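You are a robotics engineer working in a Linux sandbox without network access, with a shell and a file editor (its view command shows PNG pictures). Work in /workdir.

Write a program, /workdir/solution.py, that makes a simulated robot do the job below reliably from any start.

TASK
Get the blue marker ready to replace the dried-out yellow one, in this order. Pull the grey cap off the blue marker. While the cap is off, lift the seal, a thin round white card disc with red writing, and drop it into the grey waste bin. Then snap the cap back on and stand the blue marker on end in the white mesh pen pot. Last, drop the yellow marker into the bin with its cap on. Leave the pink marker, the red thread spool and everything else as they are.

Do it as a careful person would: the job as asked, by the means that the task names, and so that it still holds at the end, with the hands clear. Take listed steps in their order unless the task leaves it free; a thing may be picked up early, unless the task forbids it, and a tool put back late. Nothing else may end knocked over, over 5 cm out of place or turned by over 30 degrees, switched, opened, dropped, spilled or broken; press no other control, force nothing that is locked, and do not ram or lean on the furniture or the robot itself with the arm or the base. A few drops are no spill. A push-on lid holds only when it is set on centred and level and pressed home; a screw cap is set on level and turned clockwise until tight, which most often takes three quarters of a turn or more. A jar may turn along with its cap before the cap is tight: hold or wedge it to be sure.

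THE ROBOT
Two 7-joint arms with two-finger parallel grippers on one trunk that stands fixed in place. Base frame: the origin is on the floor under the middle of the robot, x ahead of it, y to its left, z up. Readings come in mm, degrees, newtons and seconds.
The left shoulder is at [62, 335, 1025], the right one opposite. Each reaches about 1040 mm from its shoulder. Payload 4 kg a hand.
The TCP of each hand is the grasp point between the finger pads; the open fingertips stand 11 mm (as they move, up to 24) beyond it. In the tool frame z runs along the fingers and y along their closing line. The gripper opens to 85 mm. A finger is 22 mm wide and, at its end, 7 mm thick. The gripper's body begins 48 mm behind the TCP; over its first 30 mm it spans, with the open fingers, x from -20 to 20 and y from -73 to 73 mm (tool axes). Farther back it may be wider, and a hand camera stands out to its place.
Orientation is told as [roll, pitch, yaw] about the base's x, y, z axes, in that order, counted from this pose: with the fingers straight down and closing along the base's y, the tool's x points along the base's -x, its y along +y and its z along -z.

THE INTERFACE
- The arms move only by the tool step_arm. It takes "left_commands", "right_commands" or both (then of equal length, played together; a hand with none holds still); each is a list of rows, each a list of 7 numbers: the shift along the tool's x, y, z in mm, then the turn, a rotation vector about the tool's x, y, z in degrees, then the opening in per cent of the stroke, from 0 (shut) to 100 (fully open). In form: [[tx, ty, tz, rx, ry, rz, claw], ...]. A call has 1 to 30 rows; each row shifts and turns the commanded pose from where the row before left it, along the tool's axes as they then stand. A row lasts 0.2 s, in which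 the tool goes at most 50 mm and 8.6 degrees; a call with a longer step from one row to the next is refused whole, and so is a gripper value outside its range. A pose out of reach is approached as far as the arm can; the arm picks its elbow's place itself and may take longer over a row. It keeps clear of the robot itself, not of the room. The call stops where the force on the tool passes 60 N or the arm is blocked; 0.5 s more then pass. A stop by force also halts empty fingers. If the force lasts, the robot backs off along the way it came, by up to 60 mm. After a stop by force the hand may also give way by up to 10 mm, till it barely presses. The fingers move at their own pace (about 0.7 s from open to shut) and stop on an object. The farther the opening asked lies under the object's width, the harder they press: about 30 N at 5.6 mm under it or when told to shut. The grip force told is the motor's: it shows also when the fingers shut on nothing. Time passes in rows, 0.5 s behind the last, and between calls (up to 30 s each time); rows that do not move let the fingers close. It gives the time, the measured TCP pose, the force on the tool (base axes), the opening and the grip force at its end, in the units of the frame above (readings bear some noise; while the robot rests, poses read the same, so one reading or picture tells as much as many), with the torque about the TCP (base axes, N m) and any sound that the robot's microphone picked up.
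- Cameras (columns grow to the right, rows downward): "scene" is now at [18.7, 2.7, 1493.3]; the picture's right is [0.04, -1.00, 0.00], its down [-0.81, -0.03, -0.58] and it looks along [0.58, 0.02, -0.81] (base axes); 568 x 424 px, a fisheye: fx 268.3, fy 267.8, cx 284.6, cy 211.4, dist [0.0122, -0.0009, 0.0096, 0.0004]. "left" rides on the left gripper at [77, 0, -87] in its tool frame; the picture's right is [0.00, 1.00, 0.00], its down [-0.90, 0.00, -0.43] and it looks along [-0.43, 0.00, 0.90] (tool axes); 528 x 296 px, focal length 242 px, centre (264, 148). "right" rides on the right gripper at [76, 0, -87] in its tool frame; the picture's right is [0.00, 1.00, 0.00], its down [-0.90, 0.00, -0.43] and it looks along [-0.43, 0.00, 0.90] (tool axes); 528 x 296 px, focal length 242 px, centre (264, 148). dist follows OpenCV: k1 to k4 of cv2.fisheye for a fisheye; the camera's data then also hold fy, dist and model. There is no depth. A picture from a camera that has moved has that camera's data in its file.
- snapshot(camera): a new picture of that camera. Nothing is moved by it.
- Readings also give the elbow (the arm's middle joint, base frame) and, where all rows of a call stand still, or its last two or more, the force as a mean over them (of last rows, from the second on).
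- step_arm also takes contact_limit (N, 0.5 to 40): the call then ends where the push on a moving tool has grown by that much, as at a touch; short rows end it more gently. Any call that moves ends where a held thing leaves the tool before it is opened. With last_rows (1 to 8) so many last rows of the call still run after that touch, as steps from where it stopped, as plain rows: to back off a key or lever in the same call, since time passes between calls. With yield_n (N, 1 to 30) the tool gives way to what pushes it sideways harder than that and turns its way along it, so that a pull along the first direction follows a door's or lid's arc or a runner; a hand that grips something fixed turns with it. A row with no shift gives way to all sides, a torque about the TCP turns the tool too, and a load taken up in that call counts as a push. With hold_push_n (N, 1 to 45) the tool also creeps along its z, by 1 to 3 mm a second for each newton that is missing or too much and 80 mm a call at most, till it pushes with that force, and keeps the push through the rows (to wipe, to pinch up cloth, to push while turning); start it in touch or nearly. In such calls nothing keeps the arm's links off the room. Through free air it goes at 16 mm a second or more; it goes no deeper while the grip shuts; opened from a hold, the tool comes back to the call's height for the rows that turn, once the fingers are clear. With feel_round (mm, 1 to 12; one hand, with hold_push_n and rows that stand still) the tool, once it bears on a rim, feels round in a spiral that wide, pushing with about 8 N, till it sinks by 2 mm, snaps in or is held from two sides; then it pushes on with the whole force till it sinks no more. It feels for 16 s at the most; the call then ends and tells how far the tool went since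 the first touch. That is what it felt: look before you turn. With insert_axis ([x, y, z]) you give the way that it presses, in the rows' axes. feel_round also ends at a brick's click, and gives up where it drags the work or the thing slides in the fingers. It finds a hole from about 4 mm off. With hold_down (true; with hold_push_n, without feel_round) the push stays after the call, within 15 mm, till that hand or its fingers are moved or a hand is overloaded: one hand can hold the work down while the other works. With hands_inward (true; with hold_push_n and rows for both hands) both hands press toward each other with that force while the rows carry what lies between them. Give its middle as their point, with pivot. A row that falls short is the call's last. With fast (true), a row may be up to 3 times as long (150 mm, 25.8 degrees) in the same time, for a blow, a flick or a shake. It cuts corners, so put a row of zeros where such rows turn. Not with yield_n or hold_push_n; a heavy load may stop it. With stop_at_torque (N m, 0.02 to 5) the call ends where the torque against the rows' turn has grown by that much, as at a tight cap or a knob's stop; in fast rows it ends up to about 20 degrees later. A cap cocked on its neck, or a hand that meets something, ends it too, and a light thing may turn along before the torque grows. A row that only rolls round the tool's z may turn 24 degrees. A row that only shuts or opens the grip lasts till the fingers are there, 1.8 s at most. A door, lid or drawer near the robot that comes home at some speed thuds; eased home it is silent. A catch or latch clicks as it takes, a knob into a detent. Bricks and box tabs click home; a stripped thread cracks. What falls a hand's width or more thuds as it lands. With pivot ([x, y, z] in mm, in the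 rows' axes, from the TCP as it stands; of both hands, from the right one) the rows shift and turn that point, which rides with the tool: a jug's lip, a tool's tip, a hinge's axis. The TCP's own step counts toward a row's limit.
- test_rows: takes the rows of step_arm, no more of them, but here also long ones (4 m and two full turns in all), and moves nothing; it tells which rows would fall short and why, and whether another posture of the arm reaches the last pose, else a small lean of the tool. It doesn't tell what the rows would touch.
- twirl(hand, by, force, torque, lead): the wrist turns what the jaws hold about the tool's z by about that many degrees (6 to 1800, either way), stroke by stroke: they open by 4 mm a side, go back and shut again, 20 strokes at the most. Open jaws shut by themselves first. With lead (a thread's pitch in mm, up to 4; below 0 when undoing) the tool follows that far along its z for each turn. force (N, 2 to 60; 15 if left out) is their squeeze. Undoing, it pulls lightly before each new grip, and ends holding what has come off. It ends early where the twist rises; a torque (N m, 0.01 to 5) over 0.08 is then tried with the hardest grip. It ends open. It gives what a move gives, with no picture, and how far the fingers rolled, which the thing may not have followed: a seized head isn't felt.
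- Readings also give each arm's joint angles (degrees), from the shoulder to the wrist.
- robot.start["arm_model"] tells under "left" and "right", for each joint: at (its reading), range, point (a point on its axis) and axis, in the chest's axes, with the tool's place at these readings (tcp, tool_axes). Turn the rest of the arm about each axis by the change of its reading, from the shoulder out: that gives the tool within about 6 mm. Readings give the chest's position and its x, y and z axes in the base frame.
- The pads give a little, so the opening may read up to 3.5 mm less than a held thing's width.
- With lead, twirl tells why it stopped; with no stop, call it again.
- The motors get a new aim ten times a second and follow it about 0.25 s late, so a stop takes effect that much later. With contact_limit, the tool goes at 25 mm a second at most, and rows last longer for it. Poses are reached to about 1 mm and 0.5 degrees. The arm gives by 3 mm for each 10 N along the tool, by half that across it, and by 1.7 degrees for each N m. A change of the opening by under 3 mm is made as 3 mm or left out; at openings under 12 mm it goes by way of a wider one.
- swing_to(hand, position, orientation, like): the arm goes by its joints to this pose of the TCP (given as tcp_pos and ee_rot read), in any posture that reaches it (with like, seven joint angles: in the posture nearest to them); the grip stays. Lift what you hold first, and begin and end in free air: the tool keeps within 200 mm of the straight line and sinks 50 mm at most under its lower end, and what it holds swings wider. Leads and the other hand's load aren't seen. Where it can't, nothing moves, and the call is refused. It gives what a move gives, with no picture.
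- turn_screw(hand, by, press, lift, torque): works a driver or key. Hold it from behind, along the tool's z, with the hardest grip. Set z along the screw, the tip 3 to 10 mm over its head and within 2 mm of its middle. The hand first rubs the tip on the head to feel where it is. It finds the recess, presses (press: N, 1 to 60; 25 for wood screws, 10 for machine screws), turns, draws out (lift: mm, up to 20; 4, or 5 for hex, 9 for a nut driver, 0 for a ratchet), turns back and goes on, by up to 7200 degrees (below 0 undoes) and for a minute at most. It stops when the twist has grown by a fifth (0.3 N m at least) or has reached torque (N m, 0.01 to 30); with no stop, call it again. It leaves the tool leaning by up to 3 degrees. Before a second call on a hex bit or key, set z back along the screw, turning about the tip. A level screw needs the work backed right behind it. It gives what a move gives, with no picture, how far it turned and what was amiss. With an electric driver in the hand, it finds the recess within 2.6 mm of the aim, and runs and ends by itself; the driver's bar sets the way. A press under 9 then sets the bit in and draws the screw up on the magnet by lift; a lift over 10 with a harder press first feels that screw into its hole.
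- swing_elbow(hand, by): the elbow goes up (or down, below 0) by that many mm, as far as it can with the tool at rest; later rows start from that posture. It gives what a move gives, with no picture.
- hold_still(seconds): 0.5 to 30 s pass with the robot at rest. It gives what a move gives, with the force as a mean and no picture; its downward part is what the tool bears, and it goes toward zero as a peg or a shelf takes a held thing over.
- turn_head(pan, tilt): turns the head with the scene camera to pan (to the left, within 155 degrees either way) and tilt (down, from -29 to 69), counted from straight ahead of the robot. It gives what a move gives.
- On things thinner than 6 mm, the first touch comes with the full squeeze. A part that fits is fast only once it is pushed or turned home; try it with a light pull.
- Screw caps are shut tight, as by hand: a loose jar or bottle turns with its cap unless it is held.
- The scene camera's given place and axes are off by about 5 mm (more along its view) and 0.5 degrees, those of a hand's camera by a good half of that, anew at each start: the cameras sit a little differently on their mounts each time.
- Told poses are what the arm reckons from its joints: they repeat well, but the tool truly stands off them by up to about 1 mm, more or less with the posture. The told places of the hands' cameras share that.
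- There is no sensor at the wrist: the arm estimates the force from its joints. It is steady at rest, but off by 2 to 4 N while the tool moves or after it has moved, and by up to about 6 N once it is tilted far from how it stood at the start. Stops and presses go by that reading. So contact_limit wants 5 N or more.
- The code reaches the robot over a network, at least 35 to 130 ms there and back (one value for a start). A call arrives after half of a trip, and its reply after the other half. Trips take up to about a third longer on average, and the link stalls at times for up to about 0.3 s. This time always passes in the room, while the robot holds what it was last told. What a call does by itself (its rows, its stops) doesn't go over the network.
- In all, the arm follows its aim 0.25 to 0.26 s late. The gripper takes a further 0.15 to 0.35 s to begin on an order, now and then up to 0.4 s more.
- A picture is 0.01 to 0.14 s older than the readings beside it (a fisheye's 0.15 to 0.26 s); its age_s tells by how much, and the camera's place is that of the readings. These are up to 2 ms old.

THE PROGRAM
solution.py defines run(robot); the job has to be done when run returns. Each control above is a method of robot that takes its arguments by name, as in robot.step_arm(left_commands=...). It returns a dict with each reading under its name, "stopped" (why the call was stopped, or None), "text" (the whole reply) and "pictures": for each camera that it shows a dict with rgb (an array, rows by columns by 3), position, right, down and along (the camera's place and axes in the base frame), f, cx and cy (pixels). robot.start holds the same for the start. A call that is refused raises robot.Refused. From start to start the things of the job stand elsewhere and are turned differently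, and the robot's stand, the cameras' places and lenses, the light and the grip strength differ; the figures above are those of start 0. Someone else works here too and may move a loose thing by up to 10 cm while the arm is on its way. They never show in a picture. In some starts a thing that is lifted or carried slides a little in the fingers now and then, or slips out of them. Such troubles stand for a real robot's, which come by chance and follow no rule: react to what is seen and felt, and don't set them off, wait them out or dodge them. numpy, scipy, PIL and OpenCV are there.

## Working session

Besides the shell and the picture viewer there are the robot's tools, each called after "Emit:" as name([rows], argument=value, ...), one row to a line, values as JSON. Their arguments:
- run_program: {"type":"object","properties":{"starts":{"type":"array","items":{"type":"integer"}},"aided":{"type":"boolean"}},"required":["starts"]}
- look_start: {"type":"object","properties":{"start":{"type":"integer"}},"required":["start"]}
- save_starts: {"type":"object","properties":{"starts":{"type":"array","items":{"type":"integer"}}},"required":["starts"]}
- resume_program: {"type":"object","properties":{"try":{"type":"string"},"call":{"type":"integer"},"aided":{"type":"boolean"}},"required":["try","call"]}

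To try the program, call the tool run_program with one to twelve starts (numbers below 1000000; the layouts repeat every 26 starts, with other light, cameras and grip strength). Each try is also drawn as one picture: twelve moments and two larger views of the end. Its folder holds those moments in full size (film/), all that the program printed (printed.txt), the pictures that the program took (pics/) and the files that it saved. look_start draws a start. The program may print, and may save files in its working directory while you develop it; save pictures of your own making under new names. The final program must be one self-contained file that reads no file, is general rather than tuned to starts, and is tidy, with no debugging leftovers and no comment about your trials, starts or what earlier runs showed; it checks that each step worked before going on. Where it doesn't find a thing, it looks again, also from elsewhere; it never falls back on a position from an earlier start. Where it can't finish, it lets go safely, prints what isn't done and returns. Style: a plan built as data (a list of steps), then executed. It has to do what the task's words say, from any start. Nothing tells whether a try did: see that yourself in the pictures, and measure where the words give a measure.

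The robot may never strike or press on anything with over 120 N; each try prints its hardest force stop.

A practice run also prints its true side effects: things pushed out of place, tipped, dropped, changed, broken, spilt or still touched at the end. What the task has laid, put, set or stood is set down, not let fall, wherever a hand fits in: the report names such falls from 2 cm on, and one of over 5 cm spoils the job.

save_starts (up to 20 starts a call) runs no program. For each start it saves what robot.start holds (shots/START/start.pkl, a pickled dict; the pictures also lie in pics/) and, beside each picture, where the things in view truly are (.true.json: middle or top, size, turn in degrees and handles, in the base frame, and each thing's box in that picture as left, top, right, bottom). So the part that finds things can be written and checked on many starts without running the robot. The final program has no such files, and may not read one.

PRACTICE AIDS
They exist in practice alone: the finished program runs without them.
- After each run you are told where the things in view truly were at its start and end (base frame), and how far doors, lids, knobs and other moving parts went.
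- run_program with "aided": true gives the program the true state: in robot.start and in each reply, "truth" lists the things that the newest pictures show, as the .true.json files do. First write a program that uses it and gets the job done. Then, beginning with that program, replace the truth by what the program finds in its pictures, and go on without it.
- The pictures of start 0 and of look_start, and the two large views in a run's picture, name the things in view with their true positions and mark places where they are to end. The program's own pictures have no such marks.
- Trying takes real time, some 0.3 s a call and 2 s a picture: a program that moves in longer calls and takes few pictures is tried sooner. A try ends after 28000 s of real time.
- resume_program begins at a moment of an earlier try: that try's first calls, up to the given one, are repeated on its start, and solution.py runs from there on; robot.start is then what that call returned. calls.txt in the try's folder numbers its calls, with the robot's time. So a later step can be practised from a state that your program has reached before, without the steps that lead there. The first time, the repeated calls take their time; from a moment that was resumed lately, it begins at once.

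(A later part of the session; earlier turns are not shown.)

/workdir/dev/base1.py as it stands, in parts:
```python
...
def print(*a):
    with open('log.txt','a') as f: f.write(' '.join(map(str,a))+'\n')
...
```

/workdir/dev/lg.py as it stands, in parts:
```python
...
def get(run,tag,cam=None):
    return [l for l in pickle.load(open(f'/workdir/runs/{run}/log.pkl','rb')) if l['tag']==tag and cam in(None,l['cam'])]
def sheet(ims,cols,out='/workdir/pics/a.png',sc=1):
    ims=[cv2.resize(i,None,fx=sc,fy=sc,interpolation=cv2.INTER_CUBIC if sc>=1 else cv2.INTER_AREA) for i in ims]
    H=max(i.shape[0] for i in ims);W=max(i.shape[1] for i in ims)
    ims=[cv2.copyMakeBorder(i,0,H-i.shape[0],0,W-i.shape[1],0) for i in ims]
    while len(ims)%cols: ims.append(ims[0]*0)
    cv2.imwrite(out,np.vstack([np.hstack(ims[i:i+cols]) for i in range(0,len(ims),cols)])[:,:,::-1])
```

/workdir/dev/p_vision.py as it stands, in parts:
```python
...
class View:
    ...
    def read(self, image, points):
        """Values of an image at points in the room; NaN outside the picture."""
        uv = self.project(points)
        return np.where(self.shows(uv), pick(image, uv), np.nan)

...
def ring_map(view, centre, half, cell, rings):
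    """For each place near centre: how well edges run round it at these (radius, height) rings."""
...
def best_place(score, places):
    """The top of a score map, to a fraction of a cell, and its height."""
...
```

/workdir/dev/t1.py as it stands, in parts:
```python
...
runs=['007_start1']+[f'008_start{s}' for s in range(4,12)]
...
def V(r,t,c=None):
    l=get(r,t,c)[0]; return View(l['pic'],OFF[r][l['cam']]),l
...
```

```bash
cd /workdir; cat dev/p_vision.py; cat dev/t1.py; cat dev/lg.py
```

```text
# ------------------------------------------------------------------ vision

def pick(image, uv):
    """Grey values of an image at any array of pixel places."""
    flat = uv.reshape(-1, 2)
    values = map_coordinates(image, [flat[:, 1], flat[:, 0]], order=1, mode="nearest")
    return values.reshape(uv.shape[:-1])


class View:
    """A picture, white-balanced, with its camera's place corrected by a mount offset."""

    def __init__(self, picture, offset=(0, 0, 0, 0)):
        self.picture = picture
        told = np.column_stack([picture["right"], picture["down"], picture["along"]])
        self.origin = picture["position"] + told @ np.array(offset[:3])
        self.axes = told @ turn_about(UP, offset[3])
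        self.tool_axes = told @ MOUNT_AXES.T
        self.tcp = picture["position"] - self.tool_axes @ MOUNT_AT
        rgb = picture["rgb"].astype(np.float32)
        top = rgb.max(2)
        pale = (top - rgb.min(2) < 0.25 * top) & (top >= np.median(top))
        white = np.median(rgb[pale], 0) if pale.any() else np.ones(3)
        self.rgb = (rgb * (160 / np.maximum(white, 1))).astype(np.float32)
        self.grey = self.rgb.mean(2)

    def project(self, points):
        p = self.picture
        x, y, z = np.moveaxis((points - self.origin) @ self.axes, -1, 0)
        if p.get("model") == "fisheye":
            radius = np.hypot(x, y) + 1e-9
            angle = np.arctan2(radius, z)
            scale = angle * np.polyval([*p["dist"][::-1], 1], angle ** 2) / radius
        else:
            scale = 1 / np.maximum(z, 1e-3)
        return np.stack([p["cx"] - 0.5 + p["f"] * x * scale,
                         p["cy"] - 0.5 + p.get("fy", p["f"]) * y * scale], -1)

    def shows(self, uv):
        rows, columns = self.grey.shape
        return ((uv >= 1) & (uv <= [columns - 2, rows - 2])).all(-1)

    def read(self, image, points):
        """Values of an image at points in the room; NaN outside the picture."""
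        uv = self.project(points)
        return np.where(self.shows(uv), pick(image, uv), np.nan)

    def pixel_size(self, place):
        return np.linalg.norm(place - self.origin) / self.picture["f"]

    def plan_view(self, image, centre, half, cell):
        """The image as a map of the level plane through centre: values, places, validity."""
        half = np.broadcast_to(half, 2)
        xs, ys = (c + cell * np.arange(-int(h / cell), int(h / cell) + 1) for c, h in zip(centre, half))
        places = np.stack(np.broadcast_arrays(xs[:, None], ys[None], centre[2]), -1)
        uv = self.project(places).astype(np.float32)
        values = cv2.remap(image, uv, None, cv2.INTER_LINEAR, borderMode=cv2.BORDER_REPLICATE)
        return values, places, self.shows(uv)

    def tint(self, colour):
        """How much of a colour each pixel holds; zero on greys, lit or shaded."""
        r, g, b = np.moveaxis(self.rgb, -1, 0)
        return {"blue": np.minimum(b - r, 1.6 * (b - g)),
                "yellow": np.minimum(r, 1.2 * g) - b,
                "red": r - np.maximum(g, b)}[colour]

    def purity(self, colour):
        return self.tint(colour) / (self.rgb.max(2) + 12)


def mount_offset(picture):
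    """How a hand camera really sits (shift and roll), from the outline of the open finger pads."""
    side, tip, corner = PAD_HALF_WIDTH, OPEN_PAD_TIP, PAD_CORNER
    edge = [(-side, 0, z, -1, 0, 0, 0, 0, 1) for z in np.linspace(-19, tip - corner - 1, 14)]
    for cos, sin, _ in towards(np.array([20.0, 45, 70])):
        edge.append((corner * (1 - cos) - side, 0, tip - corner * (1 - sin), -cos, 0, sin, sin, 0, cos))
    edge += [(x, 0, tip, 0, 0, 1, 1, 0, 0) for x in np.linspace(corner + 1 - side, side - corner - 1, 8)]
    edge += [(side - 1.5, y, tip - 1.5, 0.6, 0, 0.8, 0, 1, 0) for y in np.linspace(0.8, 6, 8)]
    edge = np.reshape(edge, (-1, 3, 3)) + [[0, OPEN_PAD_Y, 0], [0, 0, 0], [0, 0, 0]]
    point, outward, tangent = np.moveaxis(np.vstack([edge, edge * [1, -1, 1]]), 1, 0)
    point = (point - MOUNT_AT) @ MOUNT_AXES

    def pixel(q):
        return picture["f"] * q[..., :2] / q[..., 2:] + [picture["cx"] - 0.5, picture["cy"] - 0.5]

    normal = unit(pixel(point + 0.1 * tangent @ MOUNT_AXES) - pixel(point))[:, ::-1] * [1, -1]
    normal *= np.sign(((pixel(point + 0.1 * outward @ MOUNT_AXES) - pixel(point)) * normal).sum(1))[:, None]
    grey = cv2.GaussianBlur(picture["rgb"].astype(np.float32).mean(2), (0, 0), 0.7)

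    def score(offsets):
        q = point - offsets[:, None, :3]
        if offsets.shape[1] > 3:
            q[..., :2] += np.radians(offsets[:, None, 3:]) * q[..., 1::-1] * [1, -1]
        inner, outer, beyond = (pick(grey, pixel(q) + k * normal) for k in (-1, 1, 3))
        return np.clip((outer - inner) / (np.maximum(outer, beyond) + 25), -0.1, 1).mean(1)

    rough, _ = climb(score, [0, 0, 0], [0.8, 0.8, 1.5], rounds=2, reach=10)
    offset, quality = climb(score, [*rough, 0], [0.4, 0.4, 0.8, 0.3], rounds=5)
    return offset if quality > 0.25 else None


def rod_guesses(view, colour, centre, half):
    """Patches of a colour that could be a marker's barrel, the likeliest first."""
    centre = at_height(centre, AXIS_HEIGHT)
    cell = float(np.clip(view.pixel_size(centre), 1, 2))
    purity, places, valid = view.plan_view(view.purity(colour), centre, half, cell)
    blur = view.pixel_size(centre) > 1.5
    mask = (valid & (purity > {"blue": 0.5, "yellow": 0.6}[colour] - 0.12 * blur)).astype(np.uint8)
    mask = cv2.morphologyEx(mask, cv2.MORPH_CLOSE, np.ones((int(10 / cell) | 1,) * 2, np.uint8))
    count, labels = cv2.connectedComponents(mask)
    found = []
    for label in range(1, count):
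        patch = labels == label
        if patch.sum() * cell ** 2 < 250:
            continue
        middle, sides, angle = cv2.minAreaRect(places[patch][:, :2].astype(np.float32))
        length, width = max(sides), min(sides)
        if 35 < length < 135 and width < 32:
            heading = angle + (0 if sides[0] > sides[1] else 90)
            shoulder = at_height(middle, AXIS_HEIGHT) + towards(heading) * BARREL_LENGTH / 2
            doubt = abs(length - BARREL_LENGTH) / 60 + abs(width - 16) / 30 - purity[patch].mean()
            found.append((doubt, Rod(shoulder, heading)))
    return [rod for _, rod in sorted(found, key=lambda pair: pair[0])]


def fit_rod(view, colour, guess, slack=6.0):
    """Fit the barrel's two flanks and its shoulder to the picture. Gives the rod and the fit's quality."""
    tint = cv2.GaussianBlur(view.tint(colour), (0, 0), 0.6)
    inside = view.purity(colour) > 0.3
    level = np.percentile(tint[inside], 70) + 10 if inside.any() else 100
    stations = np.linspace(-BARREL_LENGTH + 3, -2, 34)
    step = max(view.pixel_size(guess.middle), 0.6)

    def contrast(points, outward):
        drop = view.read(tint, points - step * outward) - view.read(tint, points + step * outward)
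        return np.nan_to_num(drop / level)

    def flanks(tries):
        axis = towards(guess.heading + tries[:, 1])[:, None]
        middle = guess.middle + tries[:, :1] * towards(guess.heading + 90)
        line = middle[:, None] + axis * (stations + BARREL_LENGTH / 2)[:, None]
        side = unit(np.cross(axis, line - view.origin))
        reach = (ROD_RADIUS + tries[:, 2])[:, None, None]
        return sum(contrast(line + k * reach * side, k * side).mean(1) for k in (-1, 1)) / 2

    rough, _ = climb(lambda tries: flanks(np.c_[tries, np.zeros(len(tries))]), [0, 0],
                     [slack / 8, slack / 8], rounds=2, reach=8)
    (shift, swing, _), quality = climb(flanks, [*rough, 0], [0.3, 0.3, 0.3], rounds=4)
    heading = guess.heading + swing
    rod = Rod(guess.middle + shift * towards(guess.heading + 90) + towards(heading) * BARREL_LENGTH / 2, heading)
    side = unit(np.cross(rod.axis, rod.shoulder - view.origin))
    facing = np.cross(side, rod.axis)
    facing *= np.sign(facing @ (view.origin - rod.shoulder))
    arc = ROD_RADIUS * towards(np.linspace(-50, 50, 9))[:, :2] @ np.array([facing, side])

    def shoulder(tries):
        return contrast(rod.at(tries[:, 0])[:, None] + arc, rod.axis).mean(1)

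    (along,), sharpness = climb(shoulder, [0], [slack / 12], rounds=4, reach=24)
    return (replace(rod, shoulder=rod.at(along)) if sharpness > 0.1 else rod), quality


def cap_evidence(view, colour, rod):
    """How much the stretch beyond the shoulder looks like a cap or a nib, not like bare table."""
    across = towards(rod.heading + 90)
    strip = rod.at(np.linspace(9, 32, 12))[:, None] + UP * 3
    on = view.read(view.grey, strip + np.linspace(-4.5, 4.5, 7)[:, None] * across)
    beside = view.read(view.grey, strip + np.array([-22, -18, 18, 22])[:, None] * across)
    neck = view.read(view.grey, strip[:4] + np.linspace(-3, 3, 5)[:, None] * across)
    if np.isnan(on).any() or np.isnan(beside).all():
        return None
    table = np.nanpercentile(beside, 70)
    darker = 1 - min(np.percentile(on, 70), np.percentile(neck, 70)) / table
    return darker + 0.5 * nib_shows(view, colour, rod)


def nib_shows(view, colour, rod):
    """Whether the coloured felt tip is seen, as it is only with the cap off."""
    spots = rod.at(np.linspace(NIB_LENGTH - 6, NIB_LENGTH - 2, 5))[:, None]
    spots = spots + np.linspace(-1.5, 1.5, 5)[:, None] * towards(rod.heading + 90)
    return bool(np.nan_to_num(view.read(view.purity(colour), spots)).max() > 0.3)


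def find_rod(view, colour, centre, half):
    """The marker of a colour near a place, seen whole, with its cap end told; or None."""
    for guess in rod_guesses(view, colour, centre, half)[:3]:
        rod, quality = fit_rod(view, colour, guess)
        other, _ = fit_rod(view, colour, Rod(rod.at(-BARREL_LENGTH), rod.heading + 180))
        votes = [cap_evidence(view, colour, end) for end in (rod, other)]
        if quality > 0.2 and None not in votes and abs(level_distance(rod.shoulder, other.shoulder) - BARREL_LENGTH) < 16:
            best = rod if votes[0] > votes[1] else other
            return replace(best, heading=wrap(best.heading))
    return None


def ring_map(view, centre, half, cell, rings):
    """For each place near centre: how well edges run round it at these (radius, height) rings."""
    total = 0
    for radius, z in rings:
        margin = int(radius / cell) + 3
        blur = max(0.6, 0.5 * view.pixel_size(at_height(centre, z)) / cell)
        image, places, valid = view.plan_view(np.log(view.rgb + 20), at_height(centre, z),
                                              (np.floor(np.divide(half, cell)) + margin + 0.5) * cell, cell)
        image = cv2.GaussianBlur(image, (0, 0), blur)
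        image = image + 1.5 * (image - image.mean(2, keepdims=True))
        dx, dy = (g * blur for g in np.gradient(image, axis=(0, 1)))
        weight = valid / ((dx * dx + dy * dy).sum(2) + 0.002)
        gx, gy = np.mgrid[-margin:margin + 1, -margin:margin + 1]
        band = np.exp(-0.5 * ((np.hypot(gx, gy) - radius / cell) / 0.6) ** 2)
        twice = 2 * np.arctan2(gy, gx)
        parts = (((dx * dx - dy * dy).sum(2), np.cos(twice)), (2 * (dx * dy).sum(2), np.sin(twice)))
        score = sum(cv2.filter2D((part * weight).astype(np.float32), -1, band * wave / band.sum())
                    for part, wave in parts)
        total = total + score[margin:-margin, margin:-margin] / len(rings)
    return total, places[margin:-margin, margin:-margin]


def best_place(score, places):
    """The top of a score map, to a fraction of a cell, and its height."""
    i, j = np.unravel_index(np.argmax(score), score.shape)
    near = np.s_[max(i - 2, 0):i + 3, max(j - 2, 0):j + 3]
    weight = np.maximum(score[near] - score[i, j] + 0.25 * abs(score[i, j]) + 1e-9, 0)
    return np.tensordot(weight, places[near], 2) / weight.sum(), float(score[i, j])


exec(open('p_head.py').read()+open('p_vision.py').read())
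from lg import *
import time,glob
np.set_printoptions(precision=1,suppress=True,linewidth=190)
runs=['007_start1']+[f'008_start{s}' for s in range(4,12)]
OFF={r:{h:mount_offset(get(r,t)[0]['pic']) for h,t in(('left','blue_high'),('right','cap_low'))}|{'scene':(0,0,0,0)} for r in runs}
def V(r,t,c=None):
    l=get(r,t,c)[0]; return View(l['pic'],OFF[r][l['cam']]),l
def truth(l,name,near=None):
    c=[np.array(x.get('centre',x.get('top')),float) for x in l['truth'] if x['name']==name]
    if not c: return None
    return c[0] if near is None else min(c,key=lambda p:np.linalg.norm(p-near))
import pickle,sys,cv2,numpy as np
def get(run,tag,cam=None):
    return [l for l in pickle.load(open(f'/workdir/runs/{run}/log.pkl','rb')) if l['tag']==tag and cam in(None,l['cam'])]
def sheet(ims,cols,out='/workdir/pics/a.png',sc=1):
    ims=[cv2.resize(i,None,fx=sc,fy=sc,interpolation=cv2.INTER_CUBIC if sc>=1 else cv2.INTER_AREA) for i in ims]
    H=max(i.shape[0] for i in ims);W=max(i.shape[1] for i in ims)
    ims=[cv2.copyMakeBorder(i,0,H-i.shape[0],0,W-i.shape[1],0) for i in ims]
    while len(ims)%cols: ims.append(ims[0]*0)
    cv2.imwrite(out,np.vstack([np.hstack(ims[i:i+cols]) for i in range(0,len(ims),cols)])[:,:,::-1])
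```

```bash
cd /workdir; cat dev/base1.py; cat dev/e3.py; cat dev/kin.py
```

```text
import numpy as np, pickle, json
from scipy.spatial.transform import Rotation as Rot
def print(*a):
    with open('log.txt','a') as f: f.write(' '.join(map(str,a))+'\n')
R0=np.diag([-1.,1.,-1.])
def rpy(r): return Rot.from_euler('xyz',r,degrees=True).as_matrix()@R0
def axes(z,x):
    z=np.array(z,float); z/=np.linalg.norm(z); x=np.array(x,float); x=x-z*(x@z); x/=np.linalg.norm(x)
    return np.column_stack([x,np.cross(z,x),z])
def tool(az,dip,x):
    az,dip=np.radians([az,dip]); return axes([np.cos(dip)*np.cos(az),np.cos(dip)*np.sin(az),-np.sin(dip)],x)
class B:
    def __init__(s,robot):
        s.r=robot; s.last=robot.start; s.claw={'left':100,'right':100}; s.cmd={h:s.pose(h) for h in s.claw}; s.T={}; s.log=[]
        s.note(robot.start)
    def note(s,r):
        for t in r.get('truth',[]):
            n=t['name']; p=np.array(t.get('centre',t.get('top')),float)
            if n in('marker','marker cap'):
                k=n
                if n=='marker' and p[0]<800:
                    k='blue' if p[1]<s.T.get('spool',s.T.get('seal',[0,-30]))[1] else 'yellow'
                else: continue
            elif n=='pen pot': k='pot'; p[2]=764
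            elif 'topper' in n: k='seal'
            elif n=='waste bin': k='bin'
            elif n=='thread spool': k='spool'
            else: continue
            if k in s.T and np.linalg.norm(s.T[k]-p)>4: print('   MOVED',k,s.T[k],'->',p,t['yaw'],t.get('tilt'))
            s.T[k]=p
    def pose(s,h): return np.array(s.last[h+'_tcp_pos']),rpy(s.last[h+'_ee_rot'])
    def go(s,h,p=None,R=None,claw=None,step=45,turn=8,tag='',**k):
        p0,Ra=s.cmd[h]; R=Ra if R is None else R; p=p0 if p is None else np.array(p,float)
        if claw is not None: s.claw[h]=claw
        rv=Rot.from_matrix(Ra.T@R).as_rotvec(degrees=True); d=p-p0
        n=int(max(1,np.ceil(np.linalg.norm(d)/step),np.ceil(np.linalg.norm(rv)/turn)))
        rows=[];dR=Rot.from_rotvec(rv/n,degrees=True).as_matrix()
        for i in range(n):
            rows.append([*map(float,Ra.T@d/n),*map(float,rv/n),float(s.claw[h])]); Ra=Ra@dR
        for i in range(0,len(rows),30):
            s.last=s.r.step_arm(**{h+'_commands':rows[i:i+30]},**k)
            if s.last['stopped']: break
        m,Rm=s.pose(h); l=s.last
        extra=[x for x in l['text'].split('\n') if not x.startswith(('left_','right_','chest','head','clock','left joints','right joints'))]
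        print(tag,h[0],l['clock'],np.round(p,1),'e',np.round(m-p,1),round(np.degrees(Rot.from_matrix(Rm.T@R).magnitude()),1),'F',l[h+'_ft_force'],'w',l[h+'_grip_width'],l[h+'_gripper_force'],'q',np.round(l[h+'_joint angles']).astype(int),l['stopped'] or '',extra or '')
        s.cmd[h]=(m,Rm) if l['stopped'] or any('reach' in x for x in extra) else (p,R)
        return l
    def snap(s,c,tag):
        r=s.r.snapshot(camera=c); s.note(r)
        s.log.append(dict(tag=tag,cam=c,pic=r['pictures'][c],truth=r.get('truth'),T=dict(s.T),read={k:v for k,v in s.last.items() if k not in('pictures','truth')},own={k:v for k,v in r.items() if k not in('pictures','truth')}))
        pickle.dump(s.log,open('log.pkl','wb'))
    def swing(s,h,p,r,like):
        s.last=s.r.swing_to(hand=h,position=p,orientation=r,like=like); s.cmd[h]=(np.array(p,float),rpy(r))
        print('swing',s.last['clock'],s.last[h+'_tcp_pos'],s.last[h+'_joint angles'])
def run(robot):
    open('log.txt','w').close(); b=B(robot); T=b.T; up=np.array([0,0,1.])
    robot.turn_head(pan=0,tilt=55)
    b.swing('right',[480,-400,1170],[0,0,-30],[-9,18,0,63,0,99,159]); b.swing('left',[480,300,1220],[0,0,20],[4,18,0,54,0,108,156])
    b.snap('scene','survey'); b.snap('left','survey'); b.snap('right','survey')
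    if 'bin' not in T: T['bin']=np.array([550,320,895.])
    t=np.radians(35); Rr=tool(90,55,up); Rl=tool(-90,55,up)
    zt=760+23.5*np.cos(t)+11*np.sin(t); off=23.5*np.sin(t)-11*np.cos(t)
    PL=lambda: np.array([T['blue'][0],T['blue'][1]+25+off,zt])
    PR=lambda: np.array([T['blue'][0],T['blue'][1]-58-off,zt])
    b.go('left',[470,0,1120],rpy([0,0,60]))
    b.go('left',PL()+[0,-10,110],Rl); b.snap('left','blue_high')
    b.go('left',PL()+[0,0,30],Rl); b.snap('left','blue_low')
    pl=PL()
    b.go('left',pl+[0,0,15],claw=45); b.go('left',pl,step=6); b.go('left',claw=0,tag='gripL')
    b.go('right',PR()+[0,0,150],Rr); b.go('right',PR()+[0,0,40],Rr); b.snap('right','cap_low')
    pr=PR()
    b.go('right',pr+[0,0,15],claw=45); b.go('right',pr,step=6); b.go('right',claw=0,tag='gripR')
    b.go('right',pr+[0,-20,0],step=3,tag='pull'); b.go('right',pr+[0,-55,0],step=10); b.snap('right','pulled')
    b.go('left',claw=45); b.go('left',pl+[0,0,120],claw=100)
    S=T['seal']; Rv=tool(20,60,[0.3,-1,0])
    b.go('left',S+[0,0,70]-Rv[:,2]*20,Rv); b.snap('left','seal_top')
    S=T['seal']
    a=np.radians(16); Rs=tool(0,16,[0,-1,0]); z=Rs[:,2]; u=np.array([np.sin(a),0,np.cos(a)])
    PS=lambda: T['seal']+[-17,0,0]+u*9-z*23.5
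    b.go('left',PS()+[-30,0,70],tool(25,35,[0.4,-1,0]),claw=32)
    b.go('left',PS()+[-30,0,30],Rs); b.go('left',PS()+[-25,0,0]); b.snap('left','seal_side')
    ps=PS()
    b.go('left',ps,step=5); b.go('left',claw=0,tag='pinch')
    b.go('left',ps+[0,0,60],step=15); b.snap('left','seal_lifted'); b.snap('scene','seal_lifted')
    b.go('left',[ps[0]-60,ps[1],1090],tool(40,50,[1,-1,0]))
    Rb=rpy([0,0,90])
    b.go('left',[*T['bin'][:2],1100],Rb); b.snap('left','bin_seal')
    b.go('left',[*T['bin'][:2],1090],Rb); b.go('left',claw=100,tag='drop'); b.snap('left','bin_after_seal')
    b.go('left',[500,0,1090],tool(-90,70,up))
    b.go('left',PL()+[0,0,30],Rl); b.snap('left','barrel_low')
    pl=PL()
    b.go('left',pl+[0,0,15],claw=45); b.go('left',pl,step=6); b.go('left',claw=0,tag='gripL')
    pr=PR()
    b.go('right',pr+[0,-35,0],step=10); b.snap('right','before_snap')
    b.go('right',pr+[0,-8,0],step=4,tag='in')
    for d in (0,9,14,18,22,26):
        r=b.go('right',pr+[0,d,0],step=2,tag='push%d'%d); print('     L',r['left_tcp_pos'],r['left_ft_force'])
        if 'click' in r['text'] or 'snap' in r['text']: break
    b.go('right',pr,step=3); b.snap('right','snapped')
    b.go('left',claw=45); b.go('left',pl+[0,0,150],claw=100); b.go('left',[450,50,1120],Rb)
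    b.go('right',pr+[0,0,30],step=10); b.snap('right','lifted'); b.go('right',pr+[0,0,230],step=30)
    P=T['pot']; az=np.degrees(np.arctan2(P[1]+335,P[0]-62))-70; Rp=tool(az,35,-up)
    tail=Rr.T@(np.array([T['blue'][0],pr[1]+off+58+65,768])-pr)
    PP=lambda: T['pot']-Rp@tail
    b.go('right',[pr[0]-60,pr[1]-30,1030],rpy([0,0,-90]))
    b.go('right',PP()+[0,0,130],Rp,step=30); b.snap('right','above_pot'); b.snap('scene','above_pot')
    b.go('right',PP()+[0,0,10],step=20); b.go('right',PP()+[0,0,-6],step=2,contact_limit=5,tag='down')
    b.go('right',claw=45,tag='release'); p=b.cmd['right'][0]; b.go('right',p-Rp[:,2]*70,step=15); b.snap('right','pot_after')
    b.go('right',p-Rp[:,2]*70+up*150,claw=100); b.go('right',[450,-400,1130],rpy([0,0,-45]))
    Ry=tool(-90,85,up); Y=lambda: T['yellow']+[0,-5,17.5]
    b.go('left',Y()+[0,-30,120],Ry); b.snap('left','yellow_high'); b.go('left',Y()+[0,0,30],claw=45); b.snap('left','yellow_low')
    y=Y(); b.go('left',y,step=8); b.go('left',claw=0,tag='gripY')
    b.go('left',y+[0,-20,80],step=20); b.go('left',[y[0]-60,y[1]-20,1085],Rb)
    b.go('left',[*T['bin'][:2],1085]); b.snap('left','bin_yellow'); b.go('left',claw=100,tag='drop'); b.snap('left','bin_after_yellow')
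    b.go('left',[450,150,1150]); b.snap('scene','end')
import numpy as np,pickle
from scipy.spatial.transform import Rotation as Rot
from scipy.optimize import least_squares
from base0 import *
class Kin:
    def __init__(s,start,h):
        m=start['arm_model'][h]; C=np.array(start['chest axes']).T; o=np.array(start['chest position'])
        s.q0=np.array(m['at']); s.rng=np.array(m['range']); s.pt=np.array(m['point'])@C.T+o
        s.ax=np.array(m['axis'])@C.T; s.ax/=np.linalg.norm(s.ax,axis=1)[:,None]
        s.tcp=C@np.array(m['tcp'])+o; s.R=C@np.array(m['tool_axes']).T
    def fk(s,q):
        R=np.eye(3);t=np.zeros(3);P=[];A=[]
        Rs=Rot.from_rotvec(s.ax*np.radians(np.array(q)-s.q0)[:,None]).as_matrix()
        for i in range(7):
            P.append(R@s.pt[i]+t);A.append(R@s.ax[i])
            t=t+R@(s.pt[i]-Rs[i]@s.pt[i]); R=R@Rs[i]
        return R@s.tcp+t,R@s.R,np.array(P),np.array(A)
    def jac(s,q):
        p,R,P,A=s.fk(q)
        return p,R,np.vstack([np.cross(A,p-P).T,A.T*300])*np.pi/180
    def track(s,q,p,R,n=40):
        q=np.array(q,float);p0,R0_,_,_=s.fk(q); rv=Rot.from_matrix(R@R0_.T).as_rotvec(); out=[]
        for i in range(1,n+1):
            pt=p0+(np.array(p)-p0)*i/n; Rt=Rot.from_rotvec(rv*i/n).as_matrix()@R0_
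            for _ in range(3):
                a,Ra,J=s.jac(q)
                q=q+np.linalg.pinv(J)@np.r_[pt-a,300*Rot.from_matrix(Rt@Ra.T).as_rotvec()]
            out.append(q.copy())
        return np.array(out)
    def ik(s,p,R,like,w=np.ones(7)):
        def f(q):
            a,Ra,_,_=s.fk(q)
            return np.r_[np.array(p)-a,300*Rot.from_matrix(R@Ra.T).as_rotvec(),0.02*w*(q-like)]
        r=least_squares(f,np.clip(like,s.rng[:,0]+6,s.rng[:,1]-6),bounds=(s.rng[:,0]+5,s.rng[:,1]-5))
        return r.x,np.linalg.norm(r.fun[:6])
```

```bash
cd /workdir/dev; cat > s1.py <<'E'
from lg import *
r='008_start8'
tags=[('survey','left'),('survey','right'),('blue_high',None),('blue_low',None),('cap_low',None),('pulled',None),('seal_top',None),('seal_side',None),('seal_lifted','left'),('before_snap',None),('snapped',None),('bin_after_seal',None),('yellow_high',None),('bin_after_yellow',None),('pot_after',None)]
sheet([get(r,t,c)[0]['pic']['rgb'] for t,c in tags],3)
E
python s1.py; cat ../runs/008_start8/log.txt | cut -c1-260 | head -70
```

```text
swing 3.9 [480.4, -400.9, 1169.7] [-9.7, 15.9, 0.1, 65.0, 0.0, 98.9, 159.8]
swing 6.0 [480.2, 300.2, 1219.4] [2.9, 17.3, -1.4, 53.8, 0.2, 109.1, 156.1]
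 l 8.4 [ 470.    0. 1120.] e [-0.4 -0.8  0.1] 0.2 F [1.3, 0.4, -0.3] w 85.3 0.0 q [38 31 -3 51  2 98 80]  
 l 10.5 [650.  -82.5 895.6] e [0.1 0.2 0.2] 0.3 F [0.9, 0.2, -1.5] w 85.3 0.1 q [ 18  55 -10  57 -29  58  81]  
 l 11.7 [650.  -72.5 815.6] e [0.2 0.2 0. ] 0.3 F [1.7, -0.7, -0.7] w 85.3 0.1 q [ 16  61 -10  61 -31  50  88]  
 l 13.2 [650.  -72.5 800.6] e [-0.2  0.2  0.1] 0.2 F [1.3, -0.3, 1.3] w 38.1 0.0 q [ 16  62 -11  62 -31  48  90]  
 l 14.4 [650.  -72.5 785.6] e [ 0.   0.  -0.5] 0.2 F [2.1, -0.3, -0.3] w 38.1 0.0 q [ 16  63 -12  62 -31  47  90]  
gripL l 15.7 [650.  -72.5 785.6] e [-0.2  0.1  0. ] 0.2 F [3.0, 0.2, 1.6] w 15.7 23.7 q [ 16  63 -12  62 -31  47  90]  
 r 18.3 [ 650.  -164.5  935.6] e [-0.4 -0.4 -1. ] 0.3 F [-1.5, 2.1, 1.3] w 85.3 0.1 q [ -2  46  -2  68 -36  71 105]  
 r 19.6 [ 650.  -164.5  825.6] e [ 0.   0.3 -0.4] 0.3 F [-1.5, 0.4, 0.4] w 85.3 0.0 q [ -3  54  -3  73 -38  60 113]  
 r 21.1 [ 651.  -164.5  800.6] e [ 0.4 -0.1 -0.4] 0.1 F [-1.2, 2.5, -0.2] w 38.9 0.1 q [ -3  57  -4  74 -39  57 115]  
 r 22.3 [ 651.  -164.5  785.6] e [-0.2 -0.   0. ] 0.1 F [-1.9, 2.2, 0.8] w 38.9 0.1 q [ -3  58  -4  74 -39  56 116]  
gripR r 23.4 [ 651.  -164.5  785.6] e [-0.1  0.4  0.5] 0.0 F [-1.4, 2.6, 2.4] w 15.1 23.9 q [ -4  58  -4  74 -39  56 116]  
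pull r 25.4 [ 651.  -184.5  785.6] e [-0.3  0.5  0.7] 0.1 F [-2.5, 5.2, 3.5] w 15.1 23.4 q [ -5  58  -4  74 -38  57 117]  ['heard: pop']
 r 26.8 [ 651.  -219.5  785.6] e [-0.1  0.4  0.5] 0.0 F [-1.7, 4.5, 3.5] w 15.1 23.6 q [ -9  58  -4  73 -37  59 119]  
 l 28.3 [650.  -72.5 785.6] e [-0.4  0.3  0. ] 0.3 F [2.8, -0.4, 0.3] w 38.9 0.1 q [ 16  63 -12  62 -31  47  90]  
 l 29.9 [650.  -72.5 905.6] e [ 0.  -0.1  0.6] 0.3 F [0.9, -0.3, -0.1] w 85.3 0.1 q [ 16  54 -10  58 -29  58  82]  
 l 32.1 [640.6  36.6 890.3] e [0.4 0.3 0.4] 0.2 F [0.9, 1.3, 0.1] w 85.3 0.0 q [56 47 34 79  1 41 36]  
 l 34.0 [582.9  40.  888.1] e [0.2 0.3 0.1] 0.2 F [3.8, 0.7, 0.5] w 27.5 0.1 q [88 61 62 98  6 26  9]  
 l 35.5 [582.9  40.  848.1] e [-0.4  0.6  0.8] 0.2 F [2.0, 3.5, 1.7] w 27.5 0.0 q [ 98  90  73 122  -2 -24   0]  
 l 36.3 [587.9  40.  818.1] e [0.5 0.5 0.5] 0.1 F [2.2, 3.0, 1.7] w 27.5 0.2 q [ 98  95  71 120  -5 -24  -2]  
 l 38.0 [612.9  40.  818.1] e [0.1 0.2 0.2] 0.2 F [2.3, 2.6, 1.2] w 27.5 0.1 q [ 94  95  73 117  -2 -24  -4]  
pinch l 39.3 [612.9  40.  818.1] e [0.  0.3 0.3] 0.2 F [2.2, 2.6, 1.2] w 0.3 15.6 q [ 94  95  73 117  -2 -24  -4]  
 l 40.7 [612.9  40.  878.1] e [0.4 0.3 0.2] 0.2 F [2.4, 1.6, -0.4] w 0.3 16.5 q [ 94  86  76 119   4 -25   0]  
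   MOVED seal [650.  40. 803.] -> [653.  40. 869.] -90.0 17
 l 43.4 [ 552.9   40.  1090. ] e [0.1 0.2 0.8] 0.1 F [2.0, 1.7, -1.0] w 0.3 16.2 q [80 42 61 68  2 74 15]  
 l 46.5 [ 617.  363. 1100.] e [ 0.7 -0.4  0.2] 0.3 F [0.5, -1.8, 0.5] w 0.3 15.7 q [-2 36  5 46 -3 98 96]  
   MOVED seal [653.  40. 869.] -> [ 618.  364. 1060.] -90.0 91
 l 47.4 [ 617.  363. 1090.] e [ 0.  -0.4  0.5] 0.4 F [1.9, -0.6, -0.3] w 0.3 15.8 q [-1 36  5 48 -3 96 96]  
drop l 49.1 [ 617.  363. 1090.] e [ 0.5 -0.5  0.6] 0.3 F [1.0, -0.3, 0.0] w 85.3 0.1 q [-1 36  5 48 -3 96 95]  ['heard: thud']
   MOVED seal [ 618.  364. 1060.] -> [593. 363. 764.] -90.0 0
 l 52.5 [ 500.    0. 1090.] e [0.5 0.2 0. ] 0.2 F [2.0, -1.9, 0.3] w 85.3 0.0 q [ 24  26  -4  69 -16  76  65]  
 l 55.4 [651.  -72.5 815.6] e [0.1 0.2 0.5] 0.2 F [1.3, -1.2, 0.8] w 85.3 0.1 q [ 15  61 -13  61 -29  49  87]  
 l 56.9 [651.  -72.5 800.6] e [0.5 0.1 0.7] 0.2 F [1.4, 0.7, -0.8] w 38.9 0.0 q [ 15  62 -13  61 -29  48  88]  
 l 58.0 [651.  -72.5 785.6] e [ 0.4 -0.2  0.7] 0.2 F [1.7, -1.2, 0.3] w 38.9 0.0 q [ 15  64 -14  61 -29  47  88]  
gripL l 59.4 [651.  -72.5 785.6] e [ 0.4 -0.2  0.8] 0.2 F [1.8, -1.3, 0.4] w 15.7 24.1 q [ 15  64 -14  61 -29  47  88]  
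 r 60.4 [ 651.  -199.5  785.6] e [-0.3 -0.8  0.5] 0.2 F [-3.0, -2.0, 3.9] w 15.1 23.4 q [ -6  58  -4  73 -38  58 118]  
in r 62.4 [ 651.  -172.5  785.6] e [-0.1 -1.3  0.6] 0.2 F [-3.4, -3.8, 2.5] w 15.1 23.6 q [ -4  58  -4  74 -39  56 116]  
push0 r 63.8 [ 651.  -164.5  785.6] e [ 0.9 -6.1  0.8] 0.7 F [-3.5, -7.7, 2.7] w 15.1 24.0 q [ -4  58  -4  74 -38  56 115]  
     L [652.5, -69.0, 786.5] [1.0, 4.9, 2.0]
push9 r 65.4 [ 651.  -155.5  785.6] e [  2.5 -10.    0.7] 1.0 F [-2.3, -12.8, 3.2] w 15.1 23.6 q [ -3  58  -4  74 -38  55 115]  
     L [654.3, -64.6, 786.4] [0.5, 9.8, 1.9]
push14 r 66.6 [ 651.  -150.5  785.6] e [  2.6 -13.1   0.8] 1.4 F [-1.8, -15.2, 3.2] w 15.1 24.2 q [ -3  58  -4  74 -38  55 114]  
     L [654.7, -62.6, 786.5] [-0.4, 13.7, 2.8]
push18 r 67.5 [ 651.  -146.5  785.6] e [  3.7 -15.    0.8] 1.4 F [-2.4, -16.9, 3.6] w 15.1 23.7 q [ -2  58  -4  74 -38  55 114]  
     L [655.3, -60.7, 786.4] [0.1, 14.9, 2.4]
push22 r 68.6 [ 651.  -142.5  785.6] e [  3.9 -17.1   1.1] 1.8 F [-2.2, -18.9, 3.3] w 15.7 23.8 q [ -2  58  -4  74 -38  55 114]  
     L [655.7, -59.1, 786.5] [-0.2, 16.6, 3.6]
push26 r 69.6 [ 651.  -138.5  785.6] e [  4.3 -19.    0.8] 2.0 F [-1.5, -20.9, 3.3] w 15.7 23.0 q [ -2  58  -4  74 -38  54 113]  
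     L [656.1, -57.4, 786.6] [-0.5, 17.6, 3.9]
 r 72.0 [ 651.  -164.5  785.6] e [ 0.7 -4.   0.6] 0.5 F [-2.4, -3.4, 2.7] w 15.7 23.7 q [ -4  58  -5  74 -38  56 115]  
   MOVED blue [ 652. -102.  768.] -> [654. -96. 768.] 21.0 90
 l 73.4 [651.  -72.5 785.6] e [ 0.9 -0.1  0.7] 0.3 F [1.1, -0.3, 0.9] w 38.9 0.1 q [ 15  64 -14  61 -29  47  88]  
 l 75.5 [651.  -72.5 935.6] e [0.8 0.1 0. ] 0.1 F [0.9, -1.3, 1.2] w 85.3 0.0 q [ 17  53 -10  55 -28  62  79]  
 l 77.5 [ 450.   50. 1120.] e [ 0.9  1.2 -0.4] 0.3 F [1.0, -0.2, -1.1] w 85.3 0.1 q [36 23  0 64  0 93 55]  
 r 78.7 [ 651.  -164.5  815.6] e [-0.4 -0.5  0.3] 0.1 F [-2.3, 0.2, -2.3] w 15.7 23.6 q [ -3  55  -4  73 -38  59 114]  
   MOVED blue [654. -96. 768.] -> [652. -87. 782.] 89.0 77
 r 80.9 [ 651.  -164.5 1015.6] e [-0.6 -1.1  1. ] 0.1 F [-1.4, 1.6, -0.4] w 15.7 23.9 q [ -2  42  -2  60 -34  80  98]  
 r 82.5 [ 591.  -194.5 1030. ] e [ 0.2 -1.2  0.9] 0.1 F [-0.3, 1.0, 0.6] w 15.7 23.5 q [19 34 10 62 -6 84 80]  
 r 84.7 [ 632.7 -376.2 1021.5] e [-0.4 -0.1  0.7] 0.1 F [-2.3, -0.8, 4.6] w 15.7 23.8 q [37 42 28 79 40 69 72]  
   MOVED blue [652. -87. 782.] -> [653. -81. 768.] -91.0 90
 r 86.6 [ 632.7 -376.2  901.5] e [-0.6 -0.8  0.7] 0.2 F [-2.2, -2.4, 2.8] w 15.7 23.6 q [37 52 28 85 40 58 61]  
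down r 88.8 [ 632.7 -376.2  885.5] e [-0.  -0.5  0.8] 0.1 F [-2.8, -0.2, 2.8] w 15.7 23.9 q [37 54 28 85 40 57 60]  
release r 90.4 [ 632.7 -376.2  885.5] e [-0.  -0.5  0.8] 0.1 F [-2.8, -0.1, 3.0] w 38.9 0.0 q [37 54 28 85 40 57 60]  ['heard: thud']
 r 92.0 [ 618.6 -320.7  925.6] e [-0.9  0.1  1.4] 0.1 F [-1.1, -2.4, 2.2] w 38.9 0.1 q [42 50 28 82 37 66 62]  
 r 93.4 [ 618.6 -320.7 1075.6] e [-0.5 -0.5  1.2] 0.2 F [-0.3, -0.9, 1.6] w 85.3 0.0 q [41 39 27 72 38 80 76]  
 r 95.7 [ 450. -400. 1130.] e [-0.9  0.2  1.4] 0.1 F [0.2, 1.6, 1.8] w 85.3 0.1 q [  4  11  19  79  -3  91 149]  
 l 98.4 [630.  103.  905.5] e [0.7 0.3 1.1] 0.3 F [1.4, -2.2, 0.1] w 85.3 0.1 q [20 47  1 62 -5 70 73]  
 l 100.2 [630.  133.  815.5] e [0.1 0.  1.2] 0.2 F [1.8, -1.1, -0.6] w 38.3 0.1 q [17 51  1 70 -7 58 77]  
 l 101.6 [630.  133.  785.5] e [0.4 0.9 1.1] 0.2 F [1.2, -1.1, 0.9] w 38.3 0.1 q [17 54  1 72 -7 54 78]  
```

View /workdir/pics/a.png

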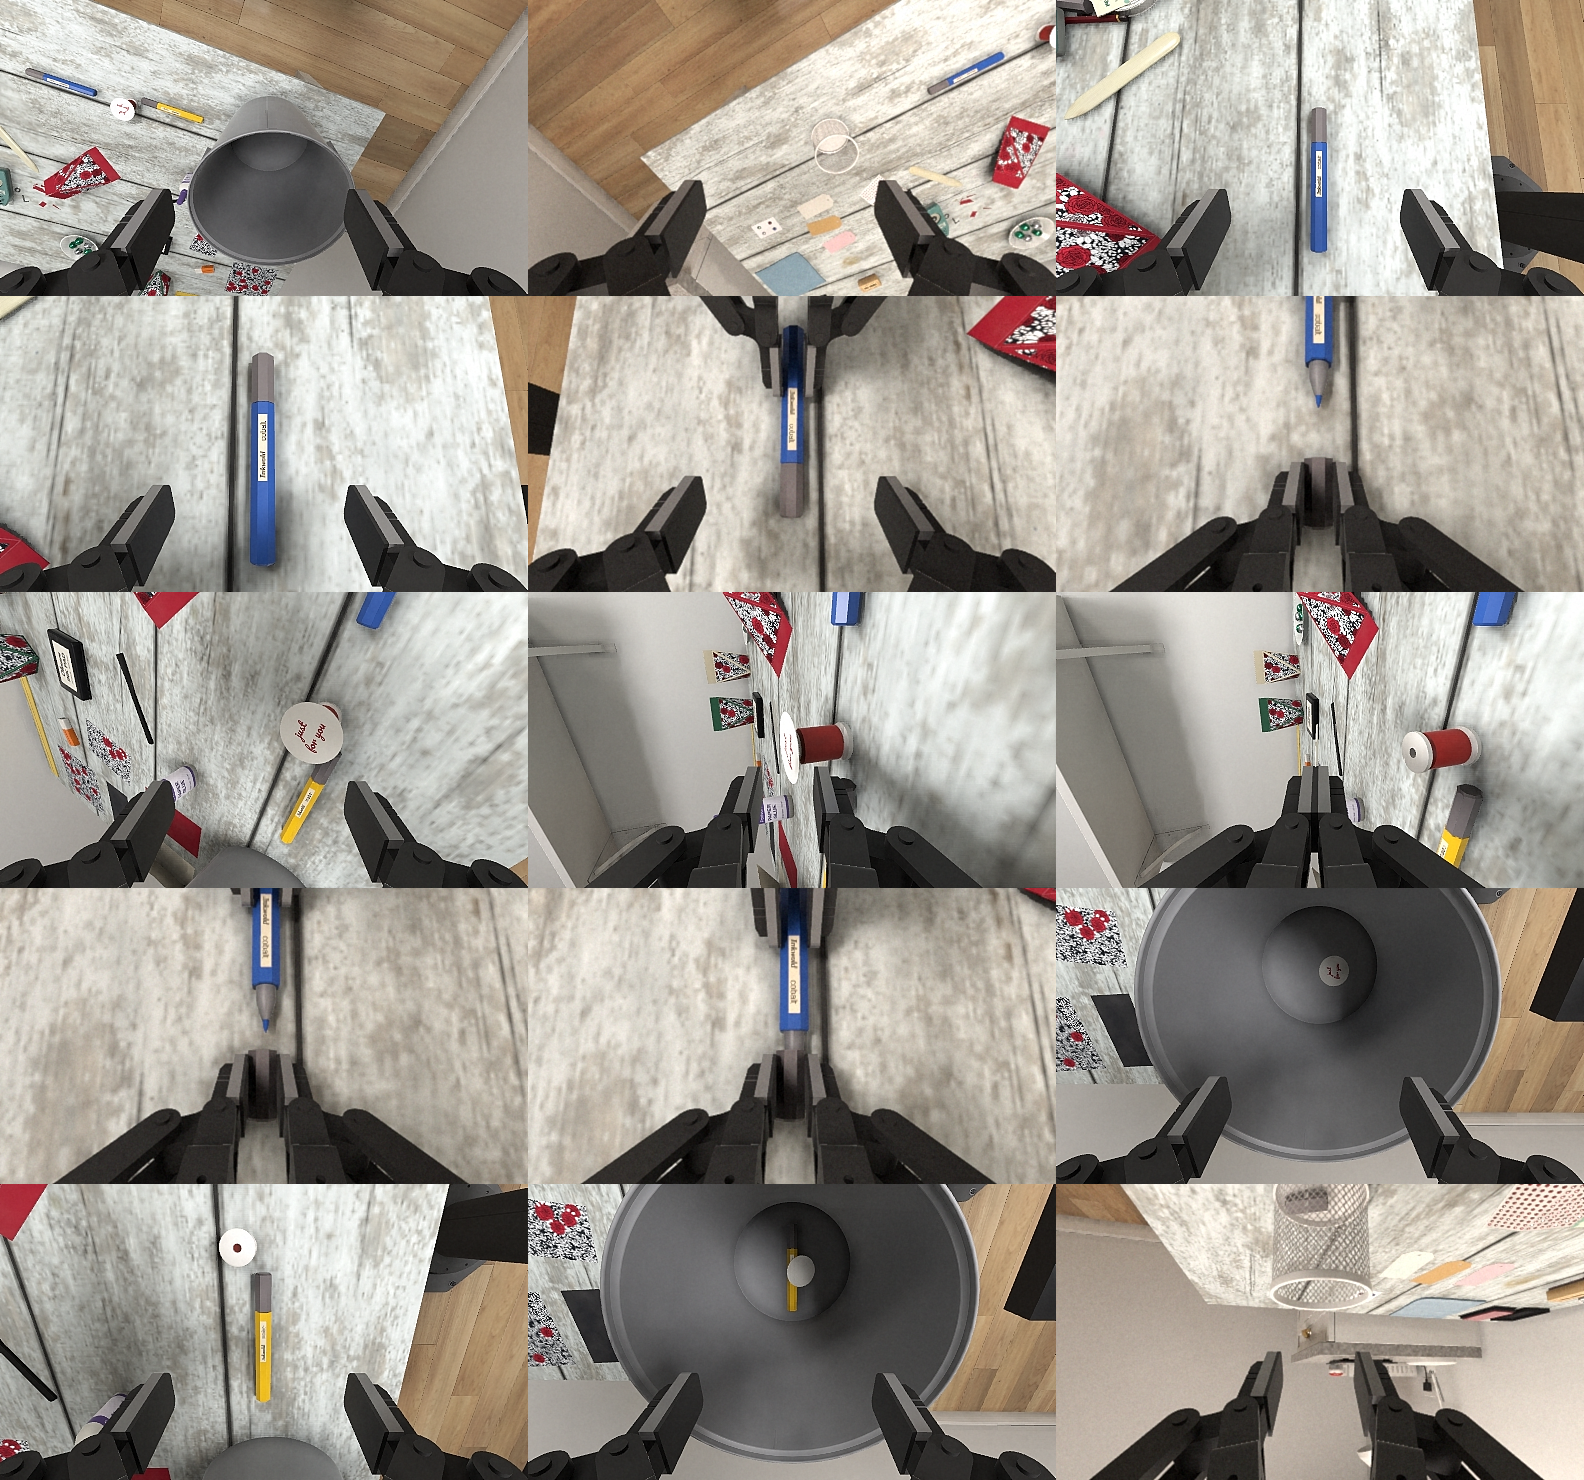

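```bash
cd /workdir/dev; cat > t2.py <<'E'
exec(open('t1.py').read())
def ring(v,c,half,cell,rings):
    s,p=ring_map(v,np.array(c,float),half,cell,rings); b,q=best_place(s,p)
    s2=s.copy(); s2[np.linalg.norm(p[...,:2]-b[:2],axis=-1)<rings[0][0]*0.6]=-1
    return b,q,s2.max()
for r in runs:
    out=[r[4:]]
    for t,c in(('survey','scene'),('survey','right'),('above_pot','scene')):
        v,l=V(r,t,c); T=l['T']['pot']
        b,q,q2=ring(v,[570,-420,0],(260,260),2,[(39,858),(39,763)])
        out.append(f'pot {c[0]} {(b-T)[:2]} {q:.2f}/{q2:.2f}')
    for t,c in(('survey','scene'),('survey','left'),('bin_seal','left')):
        v,l=V(r,t,c); T=l['T']['bin']
        b,q,q2=ring(v,[550,330,0],(200,200),3,[(120,1030)])
        out.append(f'bin {c[0]} {(b-T)[:2]} {q:.2f}/{q2:.2f}')
    print(' | '.join(out))
for r in runs:
    out=[r[4:]]
    for t,c in(('survey','scene'),('survey','left'),('seal_top','left'),('seal_side','left')):
        v,l=V(r,t,c); T=l['T']['seal']
        b,q,q2=ring(v,[600,-10,0],(150,150),1.5,[(25,803)])
        out.append(f'seal {c[0]} {(b-T)[:2]} {q:.2f}/{q2:.2f}')
    print(' | '.join(out))
sheet([get(r,'above_pot','scene')[0]['pic']['rgb'] for r in runs[:6]],3)
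E
time python t2.py
```

```text
start1 | pot s [3.5 5. ] 0.41/0.22 | pot r [-0.1  2.9] 0.51/0.23 | pot s [6.1 5.6] 0.42/0.22 | bin s [ 7.3 13. ] 0.66/0.25 | bin l [0.2 0.9] 0.68/0.27 | bin l [-1.   0.3] 0.27/0.17
start4 | pot s [-4.4 15.6] 0.47/0.26 | pot r [-3.7  0.8] 0.55/0.27 | pot s [-3.8 15.8] 0.44/0.26 | bin s [-5.  3.] 0.41/0.14 | bin l [1.8 3.1] 0.55/0.23 | bin l [ 0.1 -0. ] 0.27/0.16
start5 | pot s [-8.4  3.8] 0.50/0.30 | pot r [0.1 2.2] 0.56/0.26 | pot s [-7.7  3.6] 0.48/0.26 | bin s [-3.1  1.3] 0.53/0.24 | bin l [0.2 1.2] 0.66/0.24 | bin l [ 0.3 -2.4] 0.28/0.18
start6 | pot s [ 5.1 -1.7] 0.46/0.23 | pot r [-1.7  2.9] 0.46/0.25 | pot s [ 4.5 -0.8] 0.47/0.22 | bin s [ 9.6 16.7] 0.53/0.17 | bin l [-0.1  0.7] 0.46/0.20 | bin l [ 1.2 -7. ] 0.26/0.15
start7 | pot s [-1.8  8.3] 0.39/0.26 | pot r [-0.4  0. ] 0.52/0.32 | pot s [-1.7  8.6] 0.40/0.25 | bin s [ 6.5 -1.6] 0.55/0.21 | bin l [1.3 0.1] 0.54/0.20 | bin l [ 0.4 -1.1] 0.26/0.16
start8 | pot s [11.  -8.1] 0.39/0.25 | pot r [-2.   0.8] 0.47/0.24 | pot s [ 6.8 -4.9] 0.39/0.23 | bin s [3.3 0.4] 0.65/0.18 | bin l [-3.2  1.6] 0.50/0.15 | bin l [-0.3 -8.2] 0.22/0.14
start9 | pot s [ 0.7 -3.7] 0.35/0.20 | pot r [-0.4  0.6] 0.45/0.27 | pot s [-0.5 -2.5] 0.42/0.25 | bin s [3.  2.9] 0.65/0.25 | bin l [-0.8  0.3] 0.70/0.27 | bin l [-1.1 -1. ] 0.27/0.13
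start10 | pot s [-5.8  0.1] 0.39/0.28 | pot r [-0.8 -0.8] 0.49/0.26 | pot s [-5.9  0.7] 0.40/0.29 | bin s [-8.9 -7.7] 0.39/0.15 | bin l [1.9 1.4] 0.63/0.20 | bin l [1. 5.] 0.39/0.14
start11 | pot s [-1.  -3.5] 0.48/0.31 | pot r [-2.8  2.8] 0.54/0.24 | pot s [-0.7 -2.7] 0.48/0.26 | bin s [-1.1  0. ] 0.57/0.23 | bin l [-2.  -0.7] 0.56/0.29 | bin l [-1.5 -0.8] 0.25/0.18
start1 | seal s [6.6 8. ] 0.78/0.42 | seal l [2.  2.4] 0.84/0.46 | seal l [-0.1 -0.5] 0.53/0.34 | seal l [-0.1 -0.8] 0.79/0.48
start4 | seal s [-1.   6.7] 0.72/0.34 | seal l [2.6 1. ] 0.77/0.38 | seal l [0.6 0.1] 0.71/0.28 | seal l [-3.4 -1.5] 0.73/0.38
start5 | seal s [-3.8  0.8] 0.75/0.41 | seal l [-3.  -1.6] 0.61/0.45 | seal l [ 0.3 -1.2] 0.72/0.32 | seal l [ 0.2 -0.6] 0.70/0.50
start6 | seal s [11.4  5.9] 0.79/0.34 | seal l [-1.8  2. ] 0.78/0.32 | seal l [-0.3 -0.8] 0.66/0.32 | seal l [-0.8 -1. ] 0.77/0.42
start7 | seal s [2.7 3.7] 0.74/0.32 | seal l [0.5 1.1] 0.69/0.29 | seal l [0.3 0.1] 0.52/0.30 | seal l [-2.9 -1.1] 0.70/0.36
start8 | seal s [ 7.5 -2.2] 0.79/0.29 | seal l [-1.2  1. ] 0.66/0.31 | seal l [-1.2 -1.3] 0.49/0.26 | seal l [-10.3  -5.9] 0.45/0.34
start9 | seal s [ 0.5 -1. ] 0.74/0.42 | seal l [-0.1  1. ] 0.79/0.41 | seal l [-0.4 -0.2] 0.52/0.30 | seal l [-0.3 -0.3] 0.74/0.49
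start10 | seal s [-3.1 -4.9] 0.77/0.41 | seal l [1.8 2.1] 0.65/0.34 | seal l [0.9 0.1] 0.58/0.28 | seal l [-1.4 -0.8] 0.76/0.53
start11 | seal s [-0.8 -1.6] 0.79/0.46 | seal l [-2.7 -2. ] 0.79/0.48 | seal l [-2.4 -2.2] 0.73/0.31 | seal l [-7.1 -4.5] 0.69/0.51
real	0m8.250s
user	0m7.736s
sys	0m0.458s
```

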